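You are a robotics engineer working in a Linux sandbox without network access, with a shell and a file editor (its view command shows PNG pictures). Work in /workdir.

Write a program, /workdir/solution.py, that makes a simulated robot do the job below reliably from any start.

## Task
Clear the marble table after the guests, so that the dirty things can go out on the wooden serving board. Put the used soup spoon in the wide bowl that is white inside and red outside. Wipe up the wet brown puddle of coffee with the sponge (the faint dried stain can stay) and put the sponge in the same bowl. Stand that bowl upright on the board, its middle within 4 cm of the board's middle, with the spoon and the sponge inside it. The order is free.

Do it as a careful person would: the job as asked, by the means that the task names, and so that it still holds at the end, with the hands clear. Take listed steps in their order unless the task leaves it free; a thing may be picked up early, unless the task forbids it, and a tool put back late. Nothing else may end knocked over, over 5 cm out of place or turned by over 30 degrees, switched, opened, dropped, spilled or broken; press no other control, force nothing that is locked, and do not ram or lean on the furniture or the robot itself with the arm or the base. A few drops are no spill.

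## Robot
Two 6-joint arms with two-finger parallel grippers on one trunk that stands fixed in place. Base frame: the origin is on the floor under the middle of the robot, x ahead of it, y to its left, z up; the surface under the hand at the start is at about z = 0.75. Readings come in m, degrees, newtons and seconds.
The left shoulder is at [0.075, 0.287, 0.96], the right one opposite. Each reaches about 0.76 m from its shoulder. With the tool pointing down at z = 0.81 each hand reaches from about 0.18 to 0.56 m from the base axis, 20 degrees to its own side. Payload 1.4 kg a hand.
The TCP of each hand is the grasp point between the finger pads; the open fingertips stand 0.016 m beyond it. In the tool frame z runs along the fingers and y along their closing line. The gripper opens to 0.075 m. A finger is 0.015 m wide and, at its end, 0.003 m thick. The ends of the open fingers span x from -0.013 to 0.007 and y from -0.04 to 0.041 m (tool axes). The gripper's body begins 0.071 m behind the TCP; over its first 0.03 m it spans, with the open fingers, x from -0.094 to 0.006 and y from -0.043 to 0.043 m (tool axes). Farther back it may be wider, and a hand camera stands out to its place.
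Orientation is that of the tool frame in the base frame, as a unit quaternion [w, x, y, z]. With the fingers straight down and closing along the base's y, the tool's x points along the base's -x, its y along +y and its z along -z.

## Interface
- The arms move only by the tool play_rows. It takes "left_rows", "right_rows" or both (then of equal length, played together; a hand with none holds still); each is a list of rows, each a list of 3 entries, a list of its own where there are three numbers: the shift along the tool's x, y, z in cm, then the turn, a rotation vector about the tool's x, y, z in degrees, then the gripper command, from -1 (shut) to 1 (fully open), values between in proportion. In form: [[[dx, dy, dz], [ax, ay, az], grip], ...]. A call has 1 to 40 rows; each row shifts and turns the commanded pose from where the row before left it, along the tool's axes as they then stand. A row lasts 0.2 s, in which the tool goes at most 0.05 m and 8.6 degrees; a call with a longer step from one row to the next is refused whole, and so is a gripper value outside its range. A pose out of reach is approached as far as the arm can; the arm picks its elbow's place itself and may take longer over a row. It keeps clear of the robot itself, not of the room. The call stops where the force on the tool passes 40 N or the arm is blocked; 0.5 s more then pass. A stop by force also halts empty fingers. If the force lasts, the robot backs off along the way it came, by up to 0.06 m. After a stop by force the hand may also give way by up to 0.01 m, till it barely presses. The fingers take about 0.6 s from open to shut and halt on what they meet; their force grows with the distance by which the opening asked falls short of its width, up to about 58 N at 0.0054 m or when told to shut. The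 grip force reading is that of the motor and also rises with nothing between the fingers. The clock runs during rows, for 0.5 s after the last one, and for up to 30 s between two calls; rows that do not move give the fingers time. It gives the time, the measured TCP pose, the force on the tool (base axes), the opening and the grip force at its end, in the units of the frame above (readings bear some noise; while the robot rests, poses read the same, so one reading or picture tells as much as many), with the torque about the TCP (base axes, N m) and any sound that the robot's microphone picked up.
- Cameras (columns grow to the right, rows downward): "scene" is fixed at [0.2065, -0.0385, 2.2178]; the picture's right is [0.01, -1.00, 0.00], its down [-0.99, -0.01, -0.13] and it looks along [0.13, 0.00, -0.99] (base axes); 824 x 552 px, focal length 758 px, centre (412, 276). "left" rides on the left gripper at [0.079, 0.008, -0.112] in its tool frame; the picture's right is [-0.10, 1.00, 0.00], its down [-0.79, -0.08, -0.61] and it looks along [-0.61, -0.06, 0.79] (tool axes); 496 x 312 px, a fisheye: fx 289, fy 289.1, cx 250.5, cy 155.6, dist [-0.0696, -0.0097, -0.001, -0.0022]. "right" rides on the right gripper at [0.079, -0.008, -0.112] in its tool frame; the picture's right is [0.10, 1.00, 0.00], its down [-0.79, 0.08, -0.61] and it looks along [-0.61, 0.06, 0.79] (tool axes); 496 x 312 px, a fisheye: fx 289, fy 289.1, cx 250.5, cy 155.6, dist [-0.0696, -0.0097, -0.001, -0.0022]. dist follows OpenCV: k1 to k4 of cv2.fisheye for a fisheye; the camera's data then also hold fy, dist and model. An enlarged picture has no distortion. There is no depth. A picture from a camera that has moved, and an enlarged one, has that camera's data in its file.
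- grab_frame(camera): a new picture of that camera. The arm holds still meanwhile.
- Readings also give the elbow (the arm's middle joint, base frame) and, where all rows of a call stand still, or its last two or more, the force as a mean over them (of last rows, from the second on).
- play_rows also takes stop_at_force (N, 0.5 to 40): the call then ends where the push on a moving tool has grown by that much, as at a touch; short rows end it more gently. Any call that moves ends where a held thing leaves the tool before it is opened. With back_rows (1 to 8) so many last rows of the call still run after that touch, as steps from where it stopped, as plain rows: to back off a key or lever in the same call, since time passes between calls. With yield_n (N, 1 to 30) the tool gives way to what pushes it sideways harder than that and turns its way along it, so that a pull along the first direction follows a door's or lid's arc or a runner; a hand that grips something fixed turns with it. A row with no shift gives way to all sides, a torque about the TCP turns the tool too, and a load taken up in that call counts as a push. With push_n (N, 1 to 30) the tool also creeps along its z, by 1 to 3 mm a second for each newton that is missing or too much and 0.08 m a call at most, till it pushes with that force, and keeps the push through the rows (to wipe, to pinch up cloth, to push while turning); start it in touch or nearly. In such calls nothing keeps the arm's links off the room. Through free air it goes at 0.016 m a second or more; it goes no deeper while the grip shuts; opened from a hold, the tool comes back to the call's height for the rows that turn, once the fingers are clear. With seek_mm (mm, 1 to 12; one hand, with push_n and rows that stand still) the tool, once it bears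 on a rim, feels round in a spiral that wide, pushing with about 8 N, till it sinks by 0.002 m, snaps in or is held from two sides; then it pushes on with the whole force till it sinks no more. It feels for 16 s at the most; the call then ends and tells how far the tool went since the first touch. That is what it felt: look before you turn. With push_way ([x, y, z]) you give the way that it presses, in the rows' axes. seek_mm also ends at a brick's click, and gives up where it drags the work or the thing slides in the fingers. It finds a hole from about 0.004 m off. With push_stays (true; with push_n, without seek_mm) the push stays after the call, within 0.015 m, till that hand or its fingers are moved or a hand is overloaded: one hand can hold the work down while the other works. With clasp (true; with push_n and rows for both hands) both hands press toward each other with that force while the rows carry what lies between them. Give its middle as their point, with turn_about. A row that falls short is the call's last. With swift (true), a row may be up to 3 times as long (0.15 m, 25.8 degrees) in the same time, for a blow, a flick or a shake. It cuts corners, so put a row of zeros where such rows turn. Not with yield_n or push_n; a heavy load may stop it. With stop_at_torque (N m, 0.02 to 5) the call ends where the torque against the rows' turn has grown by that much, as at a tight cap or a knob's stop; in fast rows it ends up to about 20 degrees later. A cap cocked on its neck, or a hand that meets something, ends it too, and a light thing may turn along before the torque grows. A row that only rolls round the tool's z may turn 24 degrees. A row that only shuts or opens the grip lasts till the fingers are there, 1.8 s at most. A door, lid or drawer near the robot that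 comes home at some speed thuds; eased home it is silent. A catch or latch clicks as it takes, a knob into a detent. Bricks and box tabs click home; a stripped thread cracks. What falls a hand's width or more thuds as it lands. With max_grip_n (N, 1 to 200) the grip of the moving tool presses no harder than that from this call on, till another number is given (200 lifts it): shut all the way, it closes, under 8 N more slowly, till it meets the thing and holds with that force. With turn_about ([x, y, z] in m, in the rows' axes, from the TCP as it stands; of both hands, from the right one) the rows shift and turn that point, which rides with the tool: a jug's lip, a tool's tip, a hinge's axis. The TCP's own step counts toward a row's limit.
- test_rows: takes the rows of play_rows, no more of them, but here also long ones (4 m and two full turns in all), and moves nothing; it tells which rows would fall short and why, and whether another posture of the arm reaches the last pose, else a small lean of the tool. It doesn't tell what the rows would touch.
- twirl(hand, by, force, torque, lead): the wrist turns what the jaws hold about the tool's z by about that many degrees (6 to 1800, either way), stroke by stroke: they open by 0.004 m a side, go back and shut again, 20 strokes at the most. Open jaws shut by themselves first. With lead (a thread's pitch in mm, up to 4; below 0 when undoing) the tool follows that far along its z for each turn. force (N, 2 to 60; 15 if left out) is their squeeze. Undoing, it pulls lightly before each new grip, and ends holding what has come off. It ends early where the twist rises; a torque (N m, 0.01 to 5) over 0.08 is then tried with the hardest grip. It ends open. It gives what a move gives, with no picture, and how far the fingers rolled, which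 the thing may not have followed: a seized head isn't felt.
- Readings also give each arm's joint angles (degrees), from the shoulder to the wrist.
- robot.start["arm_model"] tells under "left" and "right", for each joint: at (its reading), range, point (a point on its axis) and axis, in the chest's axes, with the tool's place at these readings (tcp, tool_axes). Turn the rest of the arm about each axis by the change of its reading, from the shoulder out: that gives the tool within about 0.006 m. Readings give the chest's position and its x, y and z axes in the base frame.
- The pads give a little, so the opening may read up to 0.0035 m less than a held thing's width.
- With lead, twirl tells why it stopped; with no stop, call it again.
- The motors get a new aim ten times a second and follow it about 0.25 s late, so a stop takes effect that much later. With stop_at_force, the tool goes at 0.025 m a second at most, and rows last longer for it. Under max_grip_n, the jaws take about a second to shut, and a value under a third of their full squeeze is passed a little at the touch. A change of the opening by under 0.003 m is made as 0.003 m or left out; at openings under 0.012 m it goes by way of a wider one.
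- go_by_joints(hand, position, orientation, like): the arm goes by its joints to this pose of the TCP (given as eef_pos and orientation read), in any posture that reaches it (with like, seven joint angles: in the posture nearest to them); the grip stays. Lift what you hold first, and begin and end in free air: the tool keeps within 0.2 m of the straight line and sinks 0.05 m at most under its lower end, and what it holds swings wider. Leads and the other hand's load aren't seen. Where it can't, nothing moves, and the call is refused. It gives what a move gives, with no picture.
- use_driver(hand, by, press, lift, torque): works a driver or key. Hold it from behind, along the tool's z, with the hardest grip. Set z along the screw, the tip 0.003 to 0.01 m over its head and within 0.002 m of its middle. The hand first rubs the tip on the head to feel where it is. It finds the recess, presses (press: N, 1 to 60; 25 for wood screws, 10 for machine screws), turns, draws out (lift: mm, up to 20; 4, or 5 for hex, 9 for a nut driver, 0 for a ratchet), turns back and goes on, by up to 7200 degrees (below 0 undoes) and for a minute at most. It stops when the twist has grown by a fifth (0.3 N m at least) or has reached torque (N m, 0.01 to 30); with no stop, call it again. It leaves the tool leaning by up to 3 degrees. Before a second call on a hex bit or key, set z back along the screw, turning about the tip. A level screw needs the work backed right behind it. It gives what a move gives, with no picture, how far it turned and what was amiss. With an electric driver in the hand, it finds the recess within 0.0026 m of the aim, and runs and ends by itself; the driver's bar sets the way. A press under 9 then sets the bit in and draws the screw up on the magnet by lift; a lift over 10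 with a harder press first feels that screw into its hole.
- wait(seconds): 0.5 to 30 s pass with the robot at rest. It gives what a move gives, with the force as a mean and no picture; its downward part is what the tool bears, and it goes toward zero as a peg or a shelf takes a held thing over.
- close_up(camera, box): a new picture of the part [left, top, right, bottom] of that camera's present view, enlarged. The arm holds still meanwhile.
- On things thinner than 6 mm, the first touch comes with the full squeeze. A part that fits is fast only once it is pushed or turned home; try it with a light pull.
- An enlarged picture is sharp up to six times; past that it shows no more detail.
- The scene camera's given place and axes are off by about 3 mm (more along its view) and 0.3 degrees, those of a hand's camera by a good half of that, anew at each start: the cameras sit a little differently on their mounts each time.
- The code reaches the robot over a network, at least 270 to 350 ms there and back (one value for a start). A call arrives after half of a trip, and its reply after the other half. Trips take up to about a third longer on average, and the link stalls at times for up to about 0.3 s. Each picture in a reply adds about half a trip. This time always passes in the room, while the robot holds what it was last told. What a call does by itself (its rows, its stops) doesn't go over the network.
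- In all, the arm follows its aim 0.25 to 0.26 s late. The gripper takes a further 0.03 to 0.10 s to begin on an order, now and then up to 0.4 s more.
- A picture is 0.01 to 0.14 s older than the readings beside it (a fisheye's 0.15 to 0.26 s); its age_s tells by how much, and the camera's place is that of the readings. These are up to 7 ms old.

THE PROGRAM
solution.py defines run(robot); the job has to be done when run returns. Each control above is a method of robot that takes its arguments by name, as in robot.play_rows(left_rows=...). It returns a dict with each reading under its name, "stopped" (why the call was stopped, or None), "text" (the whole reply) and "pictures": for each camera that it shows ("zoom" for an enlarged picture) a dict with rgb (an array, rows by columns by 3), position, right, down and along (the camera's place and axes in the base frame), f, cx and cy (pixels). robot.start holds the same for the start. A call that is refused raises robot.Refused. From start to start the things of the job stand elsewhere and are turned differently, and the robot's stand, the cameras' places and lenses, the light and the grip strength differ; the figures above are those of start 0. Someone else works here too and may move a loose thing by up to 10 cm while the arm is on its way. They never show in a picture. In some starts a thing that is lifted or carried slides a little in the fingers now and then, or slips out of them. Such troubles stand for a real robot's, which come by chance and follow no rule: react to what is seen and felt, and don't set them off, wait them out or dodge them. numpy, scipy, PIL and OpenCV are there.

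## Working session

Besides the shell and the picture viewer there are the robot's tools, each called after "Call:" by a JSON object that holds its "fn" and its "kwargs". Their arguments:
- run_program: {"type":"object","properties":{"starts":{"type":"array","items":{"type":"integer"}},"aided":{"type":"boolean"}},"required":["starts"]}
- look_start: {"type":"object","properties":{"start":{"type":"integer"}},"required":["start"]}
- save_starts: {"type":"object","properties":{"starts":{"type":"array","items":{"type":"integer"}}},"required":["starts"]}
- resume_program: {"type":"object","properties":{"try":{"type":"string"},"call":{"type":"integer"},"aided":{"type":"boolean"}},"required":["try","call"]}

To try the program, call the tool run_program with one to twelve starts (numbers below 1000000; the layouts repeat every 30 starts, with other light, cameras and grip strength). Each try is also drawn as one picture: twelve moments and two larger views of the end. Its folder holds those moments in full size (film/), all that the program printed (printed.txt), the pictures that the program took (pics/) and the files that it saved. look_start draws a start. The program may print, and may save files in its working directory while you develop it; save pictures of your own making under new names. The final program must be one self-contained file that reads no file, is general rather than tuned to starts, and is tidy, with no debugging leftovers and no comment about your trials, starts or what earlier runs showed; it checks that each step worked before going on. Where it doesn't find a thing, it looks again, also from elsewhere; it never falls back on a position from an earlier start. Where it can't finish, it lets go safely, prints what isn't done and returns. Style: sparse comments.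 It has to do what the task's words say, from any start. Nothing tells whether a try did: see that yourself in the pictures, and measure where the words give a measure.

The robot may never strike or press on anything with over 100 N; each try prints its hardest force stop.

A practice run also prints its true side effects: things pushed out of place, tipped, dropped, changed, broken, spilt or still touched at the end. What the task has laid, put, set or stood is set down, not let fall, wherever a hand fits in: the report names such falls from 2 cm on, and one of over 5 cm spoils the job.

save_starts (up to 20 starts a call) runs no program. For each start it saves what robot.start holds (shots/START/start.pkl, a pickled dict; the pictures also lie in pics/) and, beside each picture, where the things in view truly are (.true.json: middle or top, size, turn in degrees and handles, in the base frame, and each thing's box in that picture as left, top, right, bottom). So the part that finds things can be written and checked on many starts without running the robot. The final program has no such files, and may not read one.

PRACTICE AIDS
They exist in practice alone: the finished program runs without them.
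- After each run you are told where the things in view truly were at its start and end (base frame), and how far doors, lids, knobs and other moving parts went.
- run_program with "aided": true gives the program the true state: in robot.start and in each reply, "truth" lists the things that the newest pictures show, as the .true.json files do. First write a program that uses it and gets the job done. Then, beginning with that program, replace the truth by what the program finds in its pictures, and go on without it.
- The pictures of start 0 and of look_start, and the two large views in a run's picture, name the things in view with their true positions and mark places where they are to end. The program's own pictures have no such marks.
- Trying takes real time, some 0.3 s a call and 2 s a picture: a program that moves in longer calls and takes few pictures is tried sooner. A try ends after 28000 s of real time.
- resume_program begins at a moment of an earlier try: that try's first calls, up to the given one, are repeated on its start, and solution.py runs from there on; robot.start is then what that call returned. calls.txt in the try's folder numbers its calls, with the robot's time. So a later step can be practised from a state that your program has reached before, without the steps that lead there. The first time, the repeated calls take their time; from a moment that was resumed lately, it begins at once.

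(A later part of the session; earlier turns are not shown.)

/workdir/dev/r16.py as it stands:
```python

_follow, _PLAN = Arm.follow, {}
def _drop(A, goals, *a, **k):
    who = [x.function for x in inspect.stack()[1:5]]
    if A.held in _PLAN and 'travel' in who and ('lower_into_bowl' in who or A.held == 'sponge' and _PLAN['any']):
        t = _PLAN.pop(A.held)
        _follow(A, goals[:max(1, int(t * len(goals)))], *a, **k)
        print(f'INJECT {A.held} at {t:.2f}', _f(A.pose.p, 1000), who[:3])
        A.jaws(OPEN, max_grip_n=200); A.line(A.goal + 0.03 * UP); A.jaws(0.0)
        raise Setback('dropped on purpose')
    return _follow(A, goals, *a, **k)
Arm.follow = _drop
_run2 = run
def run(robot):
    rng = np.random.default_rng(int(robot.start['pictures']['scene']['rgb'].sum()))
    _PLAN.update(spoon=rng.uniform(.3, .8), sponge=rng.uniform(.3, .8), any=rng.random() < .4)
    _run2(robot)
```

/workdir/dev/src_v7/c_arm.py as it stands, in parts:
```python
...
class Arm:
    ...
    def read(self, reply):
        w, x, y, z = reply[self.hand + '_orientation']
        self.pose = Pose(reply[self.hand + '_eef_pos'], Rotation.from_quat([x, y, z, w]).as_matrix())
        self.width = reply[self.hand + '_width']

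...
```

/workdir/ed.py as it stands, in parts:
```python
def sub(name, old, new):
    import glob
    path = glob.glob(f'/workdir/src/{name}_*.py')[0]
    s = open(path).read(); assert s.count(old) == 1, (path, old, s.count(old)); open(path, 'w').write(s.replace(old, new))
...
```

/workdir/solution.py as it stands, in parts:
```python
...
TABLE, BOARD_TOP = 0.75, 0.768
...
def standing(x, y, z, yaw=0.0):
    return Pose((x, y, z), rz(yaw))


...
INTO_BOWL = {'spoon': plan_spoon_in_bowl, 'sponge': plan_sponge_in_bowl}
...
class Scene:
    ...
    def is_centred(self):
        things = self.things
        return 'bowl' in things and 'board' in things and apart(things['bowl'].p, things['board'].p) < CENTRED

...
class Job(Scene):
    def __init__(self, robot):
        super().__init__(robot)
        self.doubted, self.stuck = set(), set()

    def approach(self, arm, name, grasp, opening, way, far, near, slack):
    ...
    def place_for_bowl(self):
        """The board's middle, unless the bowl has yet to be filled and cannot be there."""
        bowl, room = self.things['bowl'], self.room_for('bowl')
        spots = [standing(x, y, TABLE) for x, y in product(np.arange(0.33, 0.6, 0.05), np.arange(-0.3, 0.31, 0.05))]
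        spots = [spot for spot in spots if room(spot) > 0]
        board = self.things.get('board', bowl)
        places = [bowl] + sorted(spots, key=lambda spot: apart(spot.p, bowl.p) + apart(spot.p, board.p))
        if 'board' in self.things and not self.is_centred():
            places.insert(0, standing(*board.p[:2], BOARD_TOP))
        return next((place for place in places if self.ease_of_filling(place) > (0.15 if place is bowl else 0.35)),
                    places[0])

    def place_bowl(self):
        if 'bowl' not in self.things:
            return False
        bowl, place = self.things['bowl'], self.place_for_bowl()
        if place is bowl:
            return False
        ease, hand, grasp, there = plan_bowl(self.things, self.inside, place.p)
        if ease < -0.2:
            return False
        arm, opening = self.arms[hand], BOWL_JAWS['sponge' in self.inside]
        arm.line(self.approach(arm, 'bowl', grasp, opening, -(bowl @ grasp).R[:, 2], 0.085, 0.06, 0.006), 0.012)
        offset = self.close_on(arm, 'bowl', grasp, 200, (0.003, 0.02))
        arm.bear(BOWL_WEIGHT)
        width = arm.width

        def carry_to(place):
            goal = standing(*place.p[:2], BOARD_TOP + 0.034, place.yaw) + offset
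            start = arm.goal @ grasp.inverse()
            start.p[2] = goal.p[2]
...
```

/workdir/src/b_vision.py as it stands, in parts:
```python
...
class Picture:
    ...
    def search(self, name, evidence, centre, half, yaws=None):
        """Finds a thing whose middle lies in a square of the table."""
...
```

```bash
cd /workdir && for r in 061_start211 062_start219; do echo $r; grep -v '^[#=. -]' runs/$r/printed.txt; grep -B9 -A3 'jaws<close_on' runs/$r/printed.txt | head -48| cut -c1-150; done
```

```text
061_start211
the right arm was stopped: stopped in row 4 (right hand): the held thing left the tool; the commanded pose is now the measured one
All done.

#5 239s r line<approach p[509 -130 824] err[-2 5 7] rot[0.4 -0.7 0.1] F[5 2 2] w49.6 g0 
#6 pic right sight
   found [512 -133 750] yaw -171 shift [-6 2] sure 0.73
#7 241s r line<approach p[503 -133 793] err[-2 1 -1] rot[0.3 0.6 -0.1] F[2 2 2] w49.6 g0 
#8 pic right sight
   found [509 -132 750] yaw -170 shift [-3 1] sure 0.66
#9 243s r line<touch_down p[501 -134 768] err[-0 0 -0] rot[0.1 -0.0 0.2] F[-0 1 2] w49.6 g0 
#10 244s r line<touch_down p[501 -134 768] err[-0 0 5] rot[0.1 -0.0 0.2] F[-2 1 4] w49.6 g0 
#11 246s r line<touch_down p[501 -134 768] err[-0 -0 11] rot[0.1 -0.0 0.2] F[-4 -1 7] w49.6 g0 
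#12 249s r jaws<close_on p[503 -142 767] err[1 -9 10] rot[-1.7 -0.1 0.4] F[-3 -1 6] w5.6 g28 
#13 251s r line<take p[502 -138 784] err[1 -4 -8] rot[-0.5 0.5 0.4] F[-0 -0 -2] w5.6 g28 
#14 254s r travel<lay_aside p[362 -115 797] err[-1 3 0] rot[0.2 0.2 -0.2] F[4 2 -1] w5.6 g29 
#15 255s r line<set_down p[362 -114 783] err[-1 4 2] rot[0.2 0.0 -0.1] F[0 -0 1] w5.6 g28 
--
#28 278s r line<approach p[373 -117 820] err[-3 3 3] rot[0.4 -0.0 0.1] F[0 -1 2] w49.6 g0 
#29 pic right sight
   found [366 -118 750] yaw 179 shift [-12 3] sure 0.69
#30 280s r line<approach p[365 -117 794] err[1 1 -1] rot[0.0 -0.0 -0.4] F[2 -0 3] w49.6 g0 
#31 pic right sight
   found [365 -117 750] yaw -180 shift [-1 1] sure 0.61
#32 282s r line<touch_down p[363 -117 770] err[1 0 1] rot[-0.1 -0.2 0.2] F[-0 -1 1] w49.6 g0 
#33 283s r line<touch_down p[364 -116 766] err[2 1 4] rot[-0.1 -0.2 0.2] F[1 -0 4] w49.6 g0 
#34 284s r line<touch_down p[364 -116 766] err[2 1 9] rot[0.0 -0.5 0.3] F[2 -0 6] w49.6 g0 
#35 288s r jaws<close_on p[364 -120 766] err[2 -3 9] rot[-0.7 -0.4 0.8] F[3 -0 6] w6.2 g25 
#36 289s r line<take p[365 -119 789] err[3 -2 -3] rot[-0.7 -0.6 0.9] F[1 -2 -2] w6.0 g24 
#37 291s r travel<lower_into_bowl p[397 -80 856] err[0 0 0] rot[0.0 0.0 0.0] F[0 0 2] w0.0 g42 the right arm was stopped: stopped in row 4 (right hand
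the right arm was stopped: stopped in row 4 (right hand): the held thing left the tool; the commanded pose is now the measured one
--
#44 pic scene bowl_is_gone
   found [434 46 750] yaw 0 shift [0 -2] sure 1.64
#45 308s r line<approach p[356 -42 877] err[0 -0 -2] rot[-0.1 0.0 -0.0] F[-6 -4 -1] w46.2 g0 
#46 pic right sight
   found [438 58 755] yaw 0 shift [4 10] sure 0.98
#47 312s r line<approach p[366 -20 862] err[-0 1 1] rot[-0.1 0.2 0.3] F[-3 -4 1] w46.2 g0 
#48 pic right sight
   found [436 62 755] yaw 0 shift [2 14] sure 0.91
#49 317s r line<place_bowl p[388 6 812] err[-1 -1 1] rot[-0.0 -0.1 0.1] F[-3 -5 2] w46.2 g0 
#50 318s r jaws<close_on p[391 8 815] err[2 1 4] rot[0.7 -0.9 -0.7] F[-0 -2 2] w10.4 g53 
#51 320s r bear<place_bowl p[392 9 817] err[3 2 6] rot[0.7 -1.3 -1.0] F[0 -1 -2] w10.2 g54 
#52 322s r carry_to<place_bowl p[389 7 864] err[1 -0 1] rot[0.1 -0.6 -0.8] F[2 1 -2] w10.2 g54 
#53 324s r carry_to<place_bowl p[387 -39 864] err[1 -1 1] rot[-0.1 0.0 0.1] F[-1 1 -2] w10.2 g54 
--
#69 pic scene bowl_is_gone
   found [444 -236 768] yaw 0 shift [-2 0] sure 1.72
#70 360s r line<approach p[334 -273 895] err[-0 1 -2] rot[0.2 0.3 0.4] F[-0 -2 2] w46.2 g0 
#71 pic right sight
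   found [449 -233 770] yaw 0 shift [3 3] sure 0.89
#72 364s r line<approach p[349 -267 876] err[-0 -1 -0] rot[-0.2 -0.0 -0.4] F[0 -1 2] w46.2 g0 
062_start219
All done.

#5 134s r line<approach p[446 -62 818] err[-8 6 1] rot[1.0 0.0 0.7] F[5 2 1] w50.0 g0 
#6 pic right sight
   found [456 -67 750] yaw -148 shift [-4 -4] sure 0.66
#7 135s r line<approach p[451 -74 796] err[2 -2 1] rot[-0.8 -0.1 -0.2] F[0 1 2] w50.0 g0 
#8 pic right sight
   found [457 -69 750] yaw -149 shift [1 -2] sure 0.60
#9 138s r line<touch_down p[450 -74 769] err[-0 -1 0] rot[-0.6 -0.1 -0.1] F[-1 -0 2] w50.0 g0 
#10 139s r line<touch_down p[450 -74 766] err[0 -1 3] rot[-0.5 -0.0 -0.1] F[1 0 3] w50.0 g0 
#11 140s r line<touch_down p[450 -74 766] err[0 -1 9] rot[-0.5 -0.0 -0.1] F[2 2 6] w50.0 g0 
#12 144s r jaws<close_on p[451 -69 765] err[1 4 8] rot[0.9 0.0 -0.6] F[0 1 5] w5.6 g28 
#13 146s r line<take p[449 -73 789] err[-1 0 -3] rot[0.0 0.6 -0.5] F[5 3 -3] w5.6 g28 
#14 151s r travel<lay_aside p[426 -26 798] err[-6 3 1] rot[0.1 0.2 0.5] F[-4 -5 -0] w5.6 g28 
#15 152s r line<set_down p[426 -26 782] err[-7 3 1] rot[0.1 0.2 0.5] F[1 -0 1] w5.6 g28 
--
#28 175s r line<approach p[424 -29 820] err[-6 5 3] rot[0.6 0.0 0.5] F[3 2 3] w50.3 g0 
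#29 pic right sight
   found [432 -36 750] yaw 122 shift [1 -1] sure 0.63
#30 177s r line<approach p[430 -33 795] err[-1 1 0] rot[0.3 0.4 -0.2] F[-1 1 2] w50.3 g0 
#31 pic right sight
   found [433 -35 750] yaw 122 shift [1 2] sure 0.68
#32 179s r line<touch_down p[430 -33 768] err[-2 0 -1] rot[0.0 0.4 0.2] F[-1 -0 0] w50.3 g0 
#33 180s r line<touch_down p[430 -33 767] err[-2 0 4] rot[0.0 0.4 0.2] F[-2 -2 3] w50.3 g1 
#34 182s r line<touch_down p[430 -33 767] err[-2 0 10] rot[0.1 0.3 0.2] F[-0 -1 5] w50.3 g1 
#35 185s r jaws<close_on p[422 -38 766] err[-10 -4 9] rot[-0.7 2.3 0.3] F[-0 -2 6] w6.3 g30 
#36 186s r line<take p[431 -34 789] err[-1 -1 -3] rot[0.2 0.4 -0.1] F[1 -0 -2] w6.3 g30 
#37 191s r travel<lower_into_bowl p[438 -272 939] err[-5 3 -2] rot[0.1 0.4 0.2] F[-4 1 1] w6.3 g30 
#38 192s r line<lower_into_bowl p[437 -272 919] err[-6 3 -2] rot[0.1 0.7 0.3] F[3 2 2] w6.3 g30 
--
#79 259s l line<approach p[589 192 802] err[-4 1 -8] rot[0.2 1.0 -0.1] F[13 -4 -2] w74.7 g0 
#80 pic left sight
   found [595 191 750] yaw 44 shift [-5 -5] sure 1.00
#81 261s l line<approach p[588 185 811] err[-1 0 1] rot[0.3 0.0 0.0] F[12 -3 -2] w74.7 g0 
#82 pic left sight
   found [596 191 750] yaw 44 shift [1 0] sure 1.00
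#83 264s l line<touch_down p[593 183 775] err[3 -2 9] rot[-0.1 -1.2 -0.0] F[-11 4 2] w74.7 g0 
#84 265s l line<touch_down p[593 183 775] err[4 -2 15] rot[-0.1 -1.2 -0.0] F[-7 3 4] w74.7 g0 
#85 266s l line<ease_off p[591 184 784] err[1 -1 0] rot[0.2 -0.3 0.0] F[10 -3 -3] w74.7 g0 
#86 270s l jaws<close_on p[593 184 792] err[3 -1 8] rot[0.0 -1.1 0.1] F[1 -1 -2] w36.3 g7 
#87 272s l line<take p[590 185 820] err[1 -0 1] rot[0.3 -0.1 0.1] F[1 0 -2] w34.8 g7 
#88 276s l travel<rub p[377 120 824] err[-2 1 0] rot[0.3 -0.2 -0.0] F[4 -2 -2] w34.8 g7 
#89 277s l line<rub p[377 119 804] err[-3 0 0] rot[0.1 0.1 -0.1] F[-2 1 1] w34.8 g8 
--
#123 332s r line<approach p[438 40 808] err[0 -1 -1] rot[-0.2 -0.2 0.1] F[3 5 1] w75.1 g0 
#124 pic right sight
   found [445 38 750] yaw 146 shift [1 1] sure 0.98
#125 333s r line<approach p[440 41 809] err[1 -1 -1] rot[-0.2 -0.1 -0.0] F[5 7 0] w75.1 g0 
#126 pic right sight
   found [445 39 750] yaw 146 shift [-0 1] sure 0.98
```

```bash
cd /workdir && grep -E '^(==|--|the|   [a-z]+:)|jaws<' runs/061_start211/printed.txt | cut -c1-200
```

```text
== survey {'bowl': ('[434 48 750]', 0), 'board': ('[448 -250 750]', 2), 'sponge': ('[694 260 750]', 63), 'spoon': ('[519 -135 750]', -176)} in  coffee 4625 sponge 
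   bowl:1.55 board:0.93 bowl:1.42 handle:0.01 sponge:0.00 edge:0.00 sponge:1.00 edge:0.97 spoon:0.59 
-- plan_pick spoon ease 0.24 right 0.0s uses 24 best 1.00
-- plan_pick spoon ease -2.08 right 0.0s uses 10 best 0.93
#12 249s r jaws<close_on p[503 -142 767] err[1 -9 10] rot[-1.7 -0.1 0.4] F[-3 -1 6] w5.6 g28 
#20 262s r jaws<let_go p[363 -115 769] err[-0 3 2] rot[0.2 -0.2 -0.2] F[2 1 -1] w49.6 g0 
== survey {'bowl': ('[434 48 750]', 0), 'board': ('[448 -250 750]', 2), 'sponge': ('[694 260 750]', 63), 'spoon': ('[379 -120 750]', 174)} in  coffee 4633 sponge 
   bowl:1.55 board:0.93 bowl:1.42 handle:0.01 sponge:0.00 edge:0.00 sponge:1.00 edge:0.97 spoon:0.58 
-- plan_pick spoon ease 0.96 right 0.0s uses 24 best 1.00
-- plan_pick spoon ease 0.76 right 0.0s uses 10 best 0.93
#35 288s r jaws<close_on p[364 -120 766] err[2 -3 9] rot[-0.7 -0.4 0.8] F[3 -0 6] w6.2 g25 
the right arm was stopped: stopped in row 4 (right hand): the held thing left the tool; the commanded pose is now the measured one
== survey {'bowl': ('[434 48 750]', 0), 'board': ('[448 -250 750]', 2), 'sponge': ('[694 260 750]', 63), 'spoon': ('[412 -99 750]', -178)} in  coffee 4628 sponge 
   bowl:1.55 board:0.93 bowl:1.41 handle:0.01 sponge:0.00 edge:0.00 sponge:1.00 edge:0.97 spoon:0.60 
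-- plan_bowl  ease 1.00 right 0.3s 
#50 318s r jaws<close_on p[391 8 815] err[2 1 4] rot[0.7 -0.9 -0.7] F[-0 -2 2] w10.4 g53 
#62 338s r jaws<let_go p[379 -260 826] err[-1 1 -3] rot[0.3 0.3 0.3] F[0 1 2] w46.2 g0 
== survey {'bowl': ('[446 -236 768]', 0), 'board': ('[448 -250 750]', 2), 'sponge': ('[694 260 750]', 63), 'spoon': ('[412 -99 750]', -178)} in  coffee 4645 sponge 
   bowl:1.75 board:0.86 bowl:1.68 handle:0.02 sponge:0.00 edge:0.00 sponge:1.00 edge:0.97 spoon:0.57 
-- plan_bowl  ease 1.01 right 0.2s 
#75 370s r jaws<close_on p[385 -256 831] err[4 -0 4] rot[0.0 -1.0 -0.6] F[-2 -1 1] w10.2 g54 
#86 390s r jaws<let_go p[386 5 809] err[-1 4 -0] rot[0.6 0.1 0.6] F[-0 0 1] w46.2 g0 
== survey {'bowl': ('[432 52 750]', 0), 'board': ('[448 -250 750]', 2), 'sponge': ('[694 260 750]', 63), 'spoon': ('[413 -99 750]', -178)} in  coffee 4625 sponge 
   bowl:1.55 board:0.93 bowl:1.45 handle:0.01 sponge:0.00 edge:0.00 sponge:1.00 edge:0.97 spoon:0.60 
-- plan_bowl  ease 1.00 right 0.2s 
#99 420s r jaws<close_on p[390 15 815] err[4 4 4] rot[0.9 -1.0 -0.6] F[-1 -2 1] w10.6 g54 
#112 443s r jaws<let_go p[382 -260 827] err[1 1 -2] rot[0.6 -0.4 0.3] F[-0 0 2] w46.4 g0 
== survey {'bowl': ('[452 -242 768]', 0), 'board': ('[448 -250 750]', 2), 'sponge': ('[694 260 750]', 63), 'spoon': ('[412 -99 750]', -178)} in  coffee 4628 sponge 
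   bowl:1.77 board:0.84 bowl:1.56 handle:0.01 sponge:0.00 edge:0.00 sponge:1.00 edge:0.97 spoon:0.58 
-- plan_pick spoon ease 0.23 right 0.0s uses 24 best 1.00
-- plan_pick spoon ease -0.14 right 0.0s uses 5 best 0.93
#125 470s r jaws<close_on p[403 -101 770] err[1 -5 9] rot[-1.8 -0.7 0.0] F[-4 -2 10] w6.6 g26 
#133 482s r jaws<let_go p[402 -19 774] err[0 0 3] rot[-0.1 -0.2 -0.1] F[1 0 -1] w50.2 g0 
== survey {'bowl': ('[450 -242 768]', 0), 'board': ('[448 -250 750]', 2), 'sponge': ('[694 260 750]', 63), 'spoon': ('[410 -29 750]', 145)} in  coffee 4611 sponge 
   bowl:1.75 board:0.85 bowl:1.64 handle:0.01 sponge:0.00 edge:0.00 sponge:1.00 edge:0.97 spoon:0.64 
-- plan_pick spoon ease 1.00 right 0.0s uses 24 best 1.00
-- plan_pick spoon ease 0.93 right 0.0s uses 5 best 0.93
#148 508s r jaws<close_on p[396 -21 766] err[1 -1 9] rot[0.4 -0.1 0.1] F[1 0 5] w6.4 g30 
#166 536s r jaws<let_go p[494 -235 844] err[0 0 0] rot[0.3 0.1 0.4] F[1 -0 -3] w28.0 g0 
== survey {'bowl': ('[450 -242 768]', 0), 'board': ('[448 -250 750]', 2), 'spoon': ('[506 -234 826]', -172), 'sponge': ('[694 260 750]', 63)} in {'spoon'} coffee 4609 sponge 
   bowl:1.69 board:0.84 bowl:1.59 handle:0.32 sponge:0.00 edge:0.00 sponge:1.00 edge:0.97 
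-- plan_pick sponge ease -2.09 left 0.0s uses 16 best 1.00
-- plan_pick sponge ease -2.09 left 0.0s uses 8 best 1.00
-- plan_drag  ease 0.50 left 0.2s 
== survey {'bowl': ('[450 -242 768]', 0), 'board': ('[448 -250 750]', 2), 'spoon': ('[506 -234 826]', -172), 'sponge': ('[574 272 750]', 62)} in {'spoon'} coffee 4633 sponge 
   bowl:1.69 board:0.84 bowl:1.60 handle:0.32 sponge:0.00 edge:0.00 sponge:1.00 edge:0.97 
-- plan_pick sponge ease 0.94 left 0.0s uses 16 best 1.00
-- plan_pick sponge ease 0.86 left 0.0s uses 8 best 1.00
#201 594s l jaws<close_on p[563 260 782] err[2 1 6] rot[-0.1 -0.5 -0.1] F[2 0 -0] w34.0 g8 
#224 636s l jaws<let_go p[370 87 777] err[3 -4 4] rot[-0.7 -0.8 -0.4] F[1 1 -1] w74.6 g0 
== survey {'bowl': ('[450 -242 768]', 0), 'board': ('[448 -250 750]', 2), 'spoon': ('[506 -234 826]', -172), 'sponge': ('[384 68 750]', 120)} in {'spoon'} coffee None sponge 
   bowl:1.69 board:0.84 bowl:1.59 handle:0.32 sponge:0.00 edge:0.00 sponge:1.00 edge:0.97 
-- plan_pick sponge ease 1.00 left 0.0s uses 16 best 1.00
-- plan_pick sponge ease 0.77 right 0.0s uses 10 best 0.77
#245 668s r jaws<close_on p[377 81 776] err[2 3 5] rot[0.4 -0.2 0.2] F[4 4 -0] w45.2 g8 
#265 702s r jaws<let_go p[440 -245 840] err[1 0 2] rot[0.2 -0.0 -0.1] F[3 0 -2] w75.0 g0 
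== survey {'bowl': ('[450 -242 768]', 0), 'board': ('[448 -250 750]', 2), 'spoon': ('[504 -225 826]', -162), 'sponge': ('[450 -241 813]', 62)} in {'spoon', 'sponge'} coffee None sponge 
   bowl:1.69 board:0.84 bowl:1.61 handle:0.09 sponge:1.00 edge:0.99 
```

View /workdir/runs/061_start211/film.png

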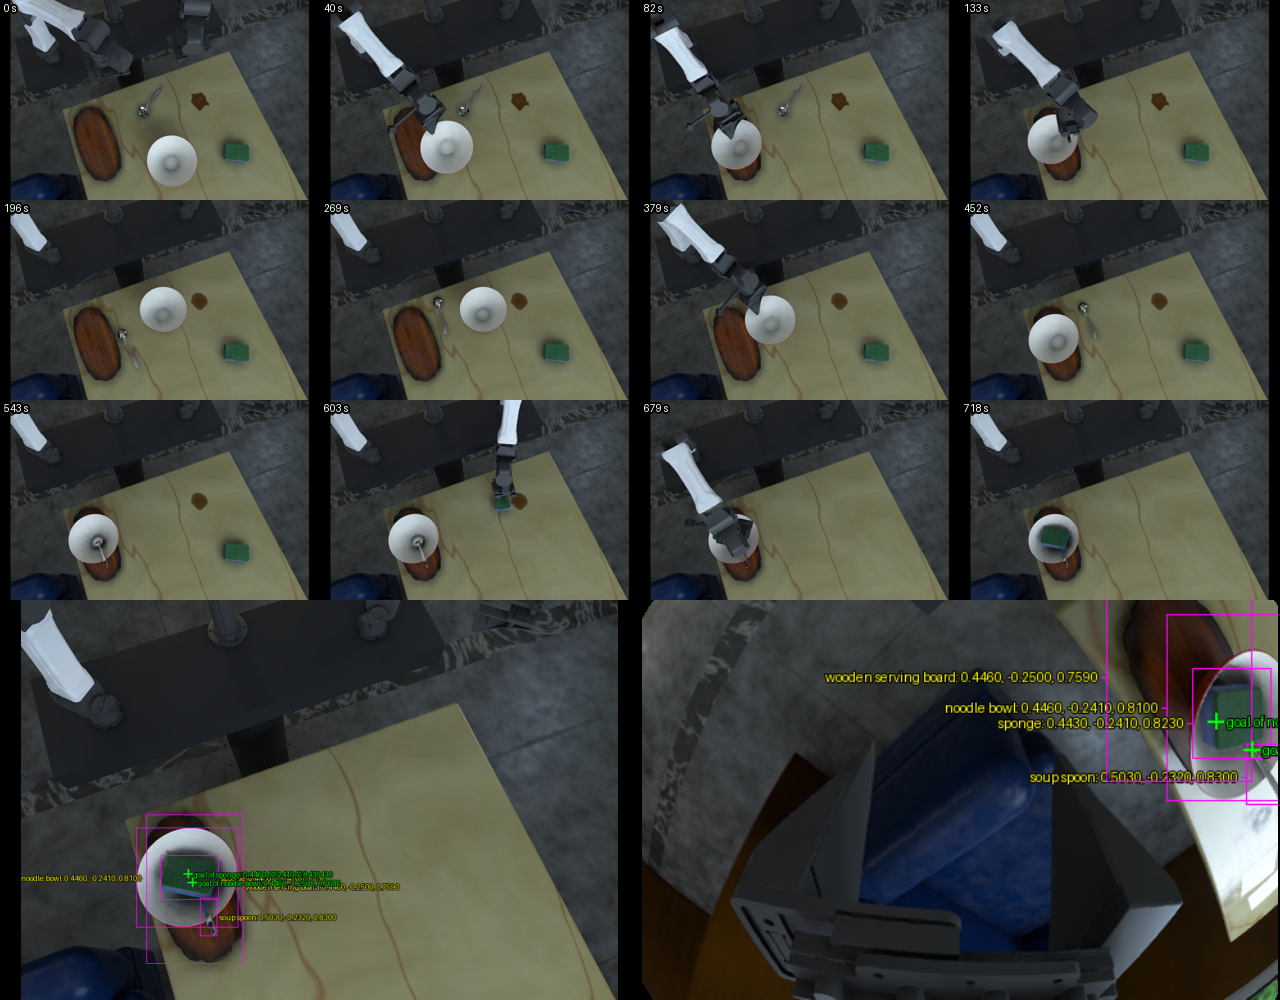

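```bash
cd /workdir && python3 - <<'E'
import glob,re,pickle,numpy as np
pos,neg=[],[]
for run in sorted(glob.glob('runs/05[0-9]_*')+glob.glob('runs/06*')):
    log=open(run+'/printed.txt').read(); z=None
    for line in log.splitlines():
        m=re.search(r'spoon\[(\S+) (\S+) (\S+)\]t',line)
        if m and 'pic' in line: z=int(m[3])
        m=re.search(r'handle:(\S+)',line)
        if m and z: (pos if z>795 else neg).append((float(m[1]),run[5:]))
print(len(pos),sorted(pos)[:20]); print(len(neg),sorted(neg)[::-1][:20])
E
```

```text
175 [(0.09, '061_start211'), (0.17, '060_start218'), (0.19, '056_start161'), (0.19, '056_start161'), (0.19, '056_start161'), (0.2, '059_start185'), (0.21, '056_start162'), (0.21, '060_start217'), (0.22, '056_start155'), (0.22, '056_start155'), (0.22, '060_start217'), (0.23, '056_start161'), (0.23, '057_start169'), (0.23, '057_start169'), (0.23, '059_start189'), (0.24, '056_start162'), (0.24, '057_start165'), (0.24, '058_start192'), (0.24, '058_start192'), (0.24, '059_start189')]
174 [(0.07, '056_start192'), (0.04, '060_start210'), (0.03, '060_start211'), (0.03, '058_start192'), (0.03, '057_start180'), (0.02, '062_start219'), (0.02, '061_start211'), (0.02, '060_start219'), (0.02, '060_start219'), (0.02, '060_start218'), (0.02, '060_start218'), (0.02, '060_start218'), (0.02, '060_start218'), (0.02, '060_start217'), (0.02, '060_start217'), (0.02, '060_start216'), (0.02, '060_start216'), (0.02, '060_start214'), (0.02, '060_start214'), (0.02, '060_start214')]
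```

```bash
cd /workdir && cat > /tmp/p.py <<'E'
from ed import *
sub('e','''        self.doubted, self.stuck = set(), set()
''','''        self.doubted, self.stuck, self.bowl_waits = set(), set(), False
''')
sub('e','''            places.insert(0, standing(*board.p[:2], BOARD_TOP))
''','''            waits = self.bowl_waits and any(map(self.lies_out, INTO_BOWL))
            places.insert(1 if waits else 0, standing(*board.p[:2], BOARD_TOP))
''')
sub('e','''        if ease < -0.2:
            return False
''','''        if ease < -0.2:
            return False
        self.bowl_waits |= self.is_centred()
''')
E
PYTHONPATH=. python3 /tmp/p.py; cp -r src dev/src_v8; cat src/[a-e]_*.py src/z_spy.py dev/r16.py > solution.py; python3 -c "import solution"
```

```text
(no output)
```

Call:
{"fn": "run_program", "kwargs": {"starts": [210,211,219,240,241,242,243,244,245,246,247,248], "aided": true}}

```text
start 210: the program ran to its end; ended at 393 s after 227 calls; force stops 0; side effects: none; picture: runs/063_start210/film.png
truly, at the start (base frame, m): soup spoon middle [0.303, 0.024, 0.759], turned -121.0 degrees; noodle bowl middle [0.596, -0.012, 0.792], turned 85.0 degrees; sponge middle [0.676, 0.177, 0.766]; wooden serving board top [0.52, -0.222, 0.768], turned 176.0 degrees; wooden serving board middle [0.52, -0.222, 0.759], turned 176.0 degrees
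truly, at the end (base frame, m): soup spoon middle [0.544, -0.266, 0.829], turned 108.0 degrees; noodle bowl middle [0.517, -0.224, 0.81], turned 74.0 degrees; sponge middle [0.52, -0.224, 0.823]
..........................................................................................................................................................................................................................................................................................................................................................................................................................................................................................................................................................................................................................................................................................................................................................................................................................................................................................................................................................................................................................................................................................................................................................................................................................................................................................................................................................................................................................................................................................................................................................................................................................................................................................................................................................................................................................................................................................................................................................................................................................................................................................................................................................................................................................................................................................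.........................................................................................................................................................................................................................................................................................................

start 211: the program ran to its end; ended at 454 s after 249 calls; force stops 0; side effects: none; picture: runs/063_start211/film.png
truly, at the start (base frame, m): soup spoon middle [0.352, 0.027, 0.759], turned -54.0 degrees; noodle bowl middle [0.628, 0.006, 0.792], turned 126.0 degrees; sponge middle [0.688, 0.264, 0.766]; wooden serving board top [0.446, -0.249, 0.768], turned 2.0 degrees; wooden serving board middle [0.446, -0.249, 0.759], turned 2.0 degrees
truly, at the end (base frame, m): soup spoon middle [0.501, -0.247, 0.829], turned 176.0 degrees; noodle bowl middle [0.444, -0.24, 0.81], turned 113.0 degrees; sponge middle [0.418, -0.252, 0.825]; wooden serving board top [0.446, -0.249, 0.768], turned 2.0 degrees; wooden serving board middle [0.446, -0.249, 0.759], turned 2.0 degrees
..............................................................................................................................................................................................................................................................................................................................................................................................................................................................................................................................................................................................................................................................................................................................................................................................................................................................................................................................................................................................................................................................................................................................................................................................................................................................................................................................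.....................................................................................................................................................................................................................................................................................................................................................................................................................................................................................................................................................................................................................................................................................................................................................................................................................................................................................................................................................................................................................................................................................................................................................................................................................................................................

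start 219: the program ran to its end; ended at 602 s after 328 calls; force stops 0; side effects: soup spoon on the floor; picture: runs/063_start219/film.png
truly, at the start (base frame, m): soup spoon middle [0.391, -0.006, 0.759], turned -79.0 degrees; noodle bowl middle [0.54, -0.02, 0.792], turned 180.0 degrees; sponge middle [0.654, 0.158, 0.766]; wooden serving board top [0.404, -0.256, 0.768], turned 12.0 degrees; wooden serving board middle [0.404, -0.256, 0.759], turned 12.0 degrees
truly, at the end (base frame, m): soup spoon middle [0.028, 0.252, 0.009], turned -11.0 degrees; noodle bowl middle [0.379, 0.059, 0.792], turned -141.0 degrees; sponge middle [0.384, 0.059, 0.798]; wooden serving board top [0.404, -0.256, 0.768], turned 12.0 degrees; wooden serving board middle [0.404, -0.256, 0.759], turned 12.0 degrees
..................................................................................................................................................................................................................................................................................................................................................................................................................................................................................................................................................................................................................................................................................................................................................................................................................................................................................................................................................................................................................................................................................................................................................................................................................................................................................................................................................................................................................................................................................................................................................................................................................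.................................................................................................................................................................................................................................................................................................................................................................................................................................................................................................................................................................................................................................................................................................................................................................................................................................................................................................................................................................................

start 240: the program ran to its end; ended at 469 s after 257 calls; force stops 0; side effects: none; picture: runs/063_start240/film.png
truly, at the start (base frame, m): soup spoon middle [0.303, 0.024, 0.759], turned -121.0 degrees; noodle bowl middle [0.596, -0.012, 0.792], turned 85.0 degrees; sponge middle [0.676, 0.177, 0.766]; wooden serving board top [0.52, -0.222, 0.768], turned 176.0 degrees; wooden serving board middle [0.52, -0.222, 0.759], turned 176.0 degrees
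truly, at the end (base frame, m): soup spoon middle [0.537, -0.17, 0.831], turned -121.0 degrees; noodle bowl middle [0.516, -0.22, 0.81], turned 77.0 degrees; sponge middle [0.513, -0.233, 0.826]; wooden serving board top [0.52, -0.222, 0.768], turned 176.0 degrees
....................................................................................................................................................................................................................................................................................................................................................................................................................................................................................................................................................................................................................................................................................................................................................................................................................................................................................................................................................................................................................................................................................................................................................................................................................................................................................................................................................................................................................................................................................................................................................................................................................................................................................................................................................................................................................................................................................................................................................................................................................................................................................................................................................................................................................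...............................................................................................................................................................................................................................................................................................................................................................................

start 241: the program ran to its end; ended at 446 s after 254 calls; force stops 0; side effects: none; picture: runs/063_start241/film.png
truly, at the start (base frame, m): soup spoon middle [0.352, 0.027, 0.759], turned -54.0 degrees; noodle bowl middle [0.628, 0.006, 0.792], turned 126.0 degrees; sponge middle [0.688, 0.264, 0.766]; wooden serving board top [0.446, -0.249, 0.768], turned 2.0 degrees; wooden serving board middle [0.446, -0.249, 0.759], turned 2.0 degrees
truly, at the end (base frame, m): soup spoon middle [0.457, -0.197, 0.828], turned -112.0 degrees; noodle bowl middle [0.443, -0.239, 0.81], turned 112.0 degrees; sponge middle [0.436, -0.243, 0.827]; wooden serving board top [0.446, -0.249, 0.768], turned 2.0 degrees; wooden serving board middle [0.446, -0.249, 0.759], turned 2.0 degrees
......................................................................................................................................................................................................................................................................................................................................................................................................................................................................................................................................................................................................................................................................................................................................................................................................................................................................................................................................................................................................................................................................................................................................................................................................................................................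.............................................................................................................................................................................................................................................................................................................................................................................................................................................................................................................................................................................................................................................................................................................................................................................................................................................................................................................................................................................................................................................................................................................................................................................................................................................................................................................................................

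start 242: the program ran to its end; ended at 402 s after 229 calls; force stops 0; side effects: none; picture: runs/063_start242/film.png
truly, at the start (base frame, m): soup spoon middle [0.313, -0.025, 0.759], turned -12.0 degrees; noodle bowl middle [0.555, 0.019, 0.792], turned 87.0 degrees; sponge middle [0.63, 0.207, 0.766]; wooden serving board top [0.528, -0.264, 0.768], turned -1.0 degrees; wooden serving board middle [0.528, -0.264, 0.759], turned -1.0 degrees
truly, at the end (base frame, m): soup spoon middle [0.537, -0.202, 0.832], turned -108.0 degrees; noodle bowl middle [0.528, -0.261, 0.81], turned 56.0 degrees; sponge middle [0.531, -0.27, 0.823]; wooden serving board top [0.528, -0.264, 0.768], turned -1.0 degrees; wooden serving board middle [0.528, -0.264, 0.759], turned -1.0 degrees
......................................................................................................................................................................................................................................................................................................................................................................................................................................................................................................................................................................................................................................................................................................................................................................................................................................................................................................................................................................................................................................................................................................................................................................................................................................................................................................................................................................................................................................................................................................................................................................................................................................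.............................................................................................................................................................................................................................................................................................................................................................................................................................................................................................................................................................................................................................................................................................................................................................................................................................................................................................................................................................

start 243: the program ran to its end; ended at 281 s after 161 calls; force stops 0; side effects: dish sponge was dropped, not set down; sponge was let fall 13 cm into its place; picture: runs/063_start243/film.png
truly, at the start (base frame, m): soup spoon middle [0.36, 0.072, 0.759], turned 55.0 degrees; noodle bowl middle [0.579, 0.045, 0.792], turned -2.0 degrees; sponge middle [0.582, 0.217, 0.766]; wooden serving board top [0.417, -0.249, 0.768], turned 18.0 degrees; wooden serving board middle [0.417, -0.249, 0.759], turned 18.0 degrees
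truly, at the end (base frame, m): soup spoon middle [0.433, -0.207, 0.828], turned -98.0 degrees; noodle bowl middle [0.419, -0.251, 0.81], turned -32.0 degrees; sponge middle [0.424, -0.255, 0.823]; wooden serving board top [0.417, -0.249, 0.768], turned 18.0 degrees; wooden serving board middle [0.417, -0.249, 0.759], turned 18.0 degrees
.........................................................................................................................................................................................................................................................................................................................................................................................................................................................................................................................................................................................................................................................................................................................................................................................................................................................................................................................................................................................................................................................................................................................................................................................................................................................................................................................................................................................................................................................................................................................................................................................................................................................................................................................................................................................................................................................................................................................................................................................................................................................................................................................................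..........................................................................................................................................................................................................................................................................................................................................................................................................................................................

start 244: the program ran to its end; ended at 393 s after 221 calls; force stops 0; side effects: none; picture: runs/063_start244/film.png
truly, at the start (base frame, m): soup spoon middle [0.292, 0.008, 0.759], turned -93.0 degrees; noodle bowl middle [0.613, -0.009, 0.792], turned 179.0 degrees; sponge middle [0.653, 0.259, 0.766]; wooden serving board top [0.522, -0.304, 0.768], turned 19.0 degrees; wooden serving board middle [0.522, -0.304, 0.759], turned 19.0 degrees
truly, at the end (base frame, m): soup spoon middle [0.552, -0.357, 0.834], turned 122.0 degrees; noodle bowl middle [0.522, -0.301, 0.81], turned 151.0 degrees; sponge middle [0.521, -0.294, 0.823]; wooden serving board middle [0.522, -0.304, 0.759], turned 19.0 degrees
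................................................................................................................................................................................................................................................................................................................................................................................................................................................................................................................................................................................................................................................................................................................................................................................................................................................................................................................................................................................................................................................................................................................................................................................................................................................................................................................................................................................................................................................................................................................................................................................................................................................................................................................................................................................................................................................................................................................................................................................................................................................................................................................................................................................................................................................................................................................................................................................................................................................................................................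...................................................................................................

start 245: the program ran to its end; ended at 529 s after 273 calls; force stops 0; side effects: none; picture: runs/063_start245/film.png
truly, at the start (base frame, m): soup spoon middle [0.333, 0.076, 0.759], turned 97.0 degrees; noodle bowl middle [0.654, 0.026, 0.792], turned 149.0 degrees; sponge middle [0.636, 0.245, 0.766]; wooden serving board top [0.551, -0.219, 0.768], turned 8.0 degrees; wooden serving board middle [0.551, -0.219, 0.759], turned 8.0 degrees
truly, at the end (base frame, m): soup spoon middle [0.606, -0.214, 0.831], turned -165.0 degrees; noodle bowl middle [0.552, -0.222, 0.81], turned 149.0 degrees; sponge middle [0.544, -0.241, 0.826]; wooden serving board top [0.551, -0.22, 0.768], turned 8.0 degrees
............................................................................................................................................................................................................................................................................................................................................................................................................................................................................................................................................................................................................................................................................................................................................................................................................................................................................................................................................................................................................................................................................................................................................................................................................................................................................................................................................................................................................................................................................................................................................................................................................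.......................................................................................................................................................................................................................................................................................................................................................................................................................................................................................................................................................................................................................................................................................................................................................................................................................................................................................................................................................................................

start 246: the program ran to its end; ended at 462 s after 253 calls; force stops 0; side effects: none; picture: runs/063_start246/film.png
truly, at the start (base frame, m): soup spoon middle [0.339, -0.037, 0.759], turned -57.0 degrees; noodle bowl middle [0.499, 0.083, 0.792], turned -46.0 degrees; sponge middle [0.525, 0.309, 0.766]; wooden serving board top [0.624, -0.173, 0.768], turned 43.0 degrees; wooden serving board middle [0.624, -0.173, 0.759], turned 43.0 degrees
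truly, at the end (base frame, m): soup spoon middle [0.597, -0.213, 0.831], turned 46.0 degrees; noodle bowl middle [0.619, -0.16, 0.81], turned -64.0 degrees; sponge middle [0.621, -0.149, 0.824]; wooden serving board top [0.624, -0.173, 0.768], turned 43.0 degrees
....................................................................................................................................................................................................................................................................................................................................................................................................................................................................................................................................................................................................................................................................................................................................................................................................................................................................................................................................................................................................................................................................................................................................................................................................................................................................................................................................................................................................................................................................................................................................................................................................................................................................................................................................................................................................................................................................................................................................................................................................................................................................................................................................................................................................................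...............................................................................................................................................................................................................................................................................................................................................................................

start 247: the program ran to its end; ended at 378 s after 213 calls; force stops 0; side effects: none; picture: runs/063_start247/film.png
truly, at the start (base frame, m): soup spoon middle [0.411, 0.025, 0.759], turned 90.0 degrees; noodle bowl middle [0.553, 0.024, 0.792], turned -8.0 degrees; sponge middle [0.533, 0.215, 0.766]; wooden serving board top [0.414, -0.205, 0.768], turned 171.0 degrees; wooden serving board middle [0.414, -0.205, 0.759], turned 171.0 degrees
truly, at the end (base frame, m): soup spoon middle [0.422, -0.144, 0.833], turned -92.0 degrees; noodle bowl middle [0.408, -0.204, 0.81], turned -17.0 degrees; sponge middle [0.401, -0.211, 0.824]; wooden serving board top [0.414, -0.205, 0.768], turned 171.0 degrees; wooden serving board middle [0.414, -0.205, 0.759], turned 171.0 degrees
.................................................................................................................................................................................................................................................................................................................................................................................................................................................................................................................................................................................................................................................................................................................................................................................................................................................................................................................................................................................................................................................................................................................................................................................................................................................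..................................................................................................................................................................................................................................................................................................................................................................................................................................................................................................................................................................................................................................................................................................................................................................................................................................................................................................................................................................................................................................................................................................................................................................................................................................................................................................................................................

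start 248: the program ran to its end; ended at 464 s after 255 calls; force stops 0; side effects: none; picture: runs/063_start248/film.png
truly, at the start (base frame, m): soup spoon middle [0.398, 0.005, 0.759], turned -89.0 degrees; noodle bowl middle [0.576, -0.019, 0.792], turned 88.0 degrees; sponge middle [0.618, 0.199, 0.766]; wooden serving board top [0.52, -0.247, 0.768], turned 171.0 degrees; wooden serving board middle [0.52, -0.247, 0.759], turned 171.0 degrees
truly, at the end (base frame, m): soup spoon middle [0.54, -0.203, 0.83], turned -116.0 degrees; noodle bowl middle [0.517, -0.251, 0.81], turned 79.0 degrees; sponge middle [0.518, -0.264, 0.826]; wooden serving board top [0.52, -0.247, 0.768], turned 171.0 degrees
...............................................................................................................................................................................................................................................................................................................................................................................................................................................................................................................................................................................................................................................................................................................................................................................................................................................................................................................................................................................................................................................................................................................................................................................................................................................................................................................................................................................................................................................................................................................................................................................................................................................................................................................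....................................................................................................................................................................................................................................................................................................................................................................................................................................................................................................................................................................................................................................................................................................................................................................................................................................................................................
```

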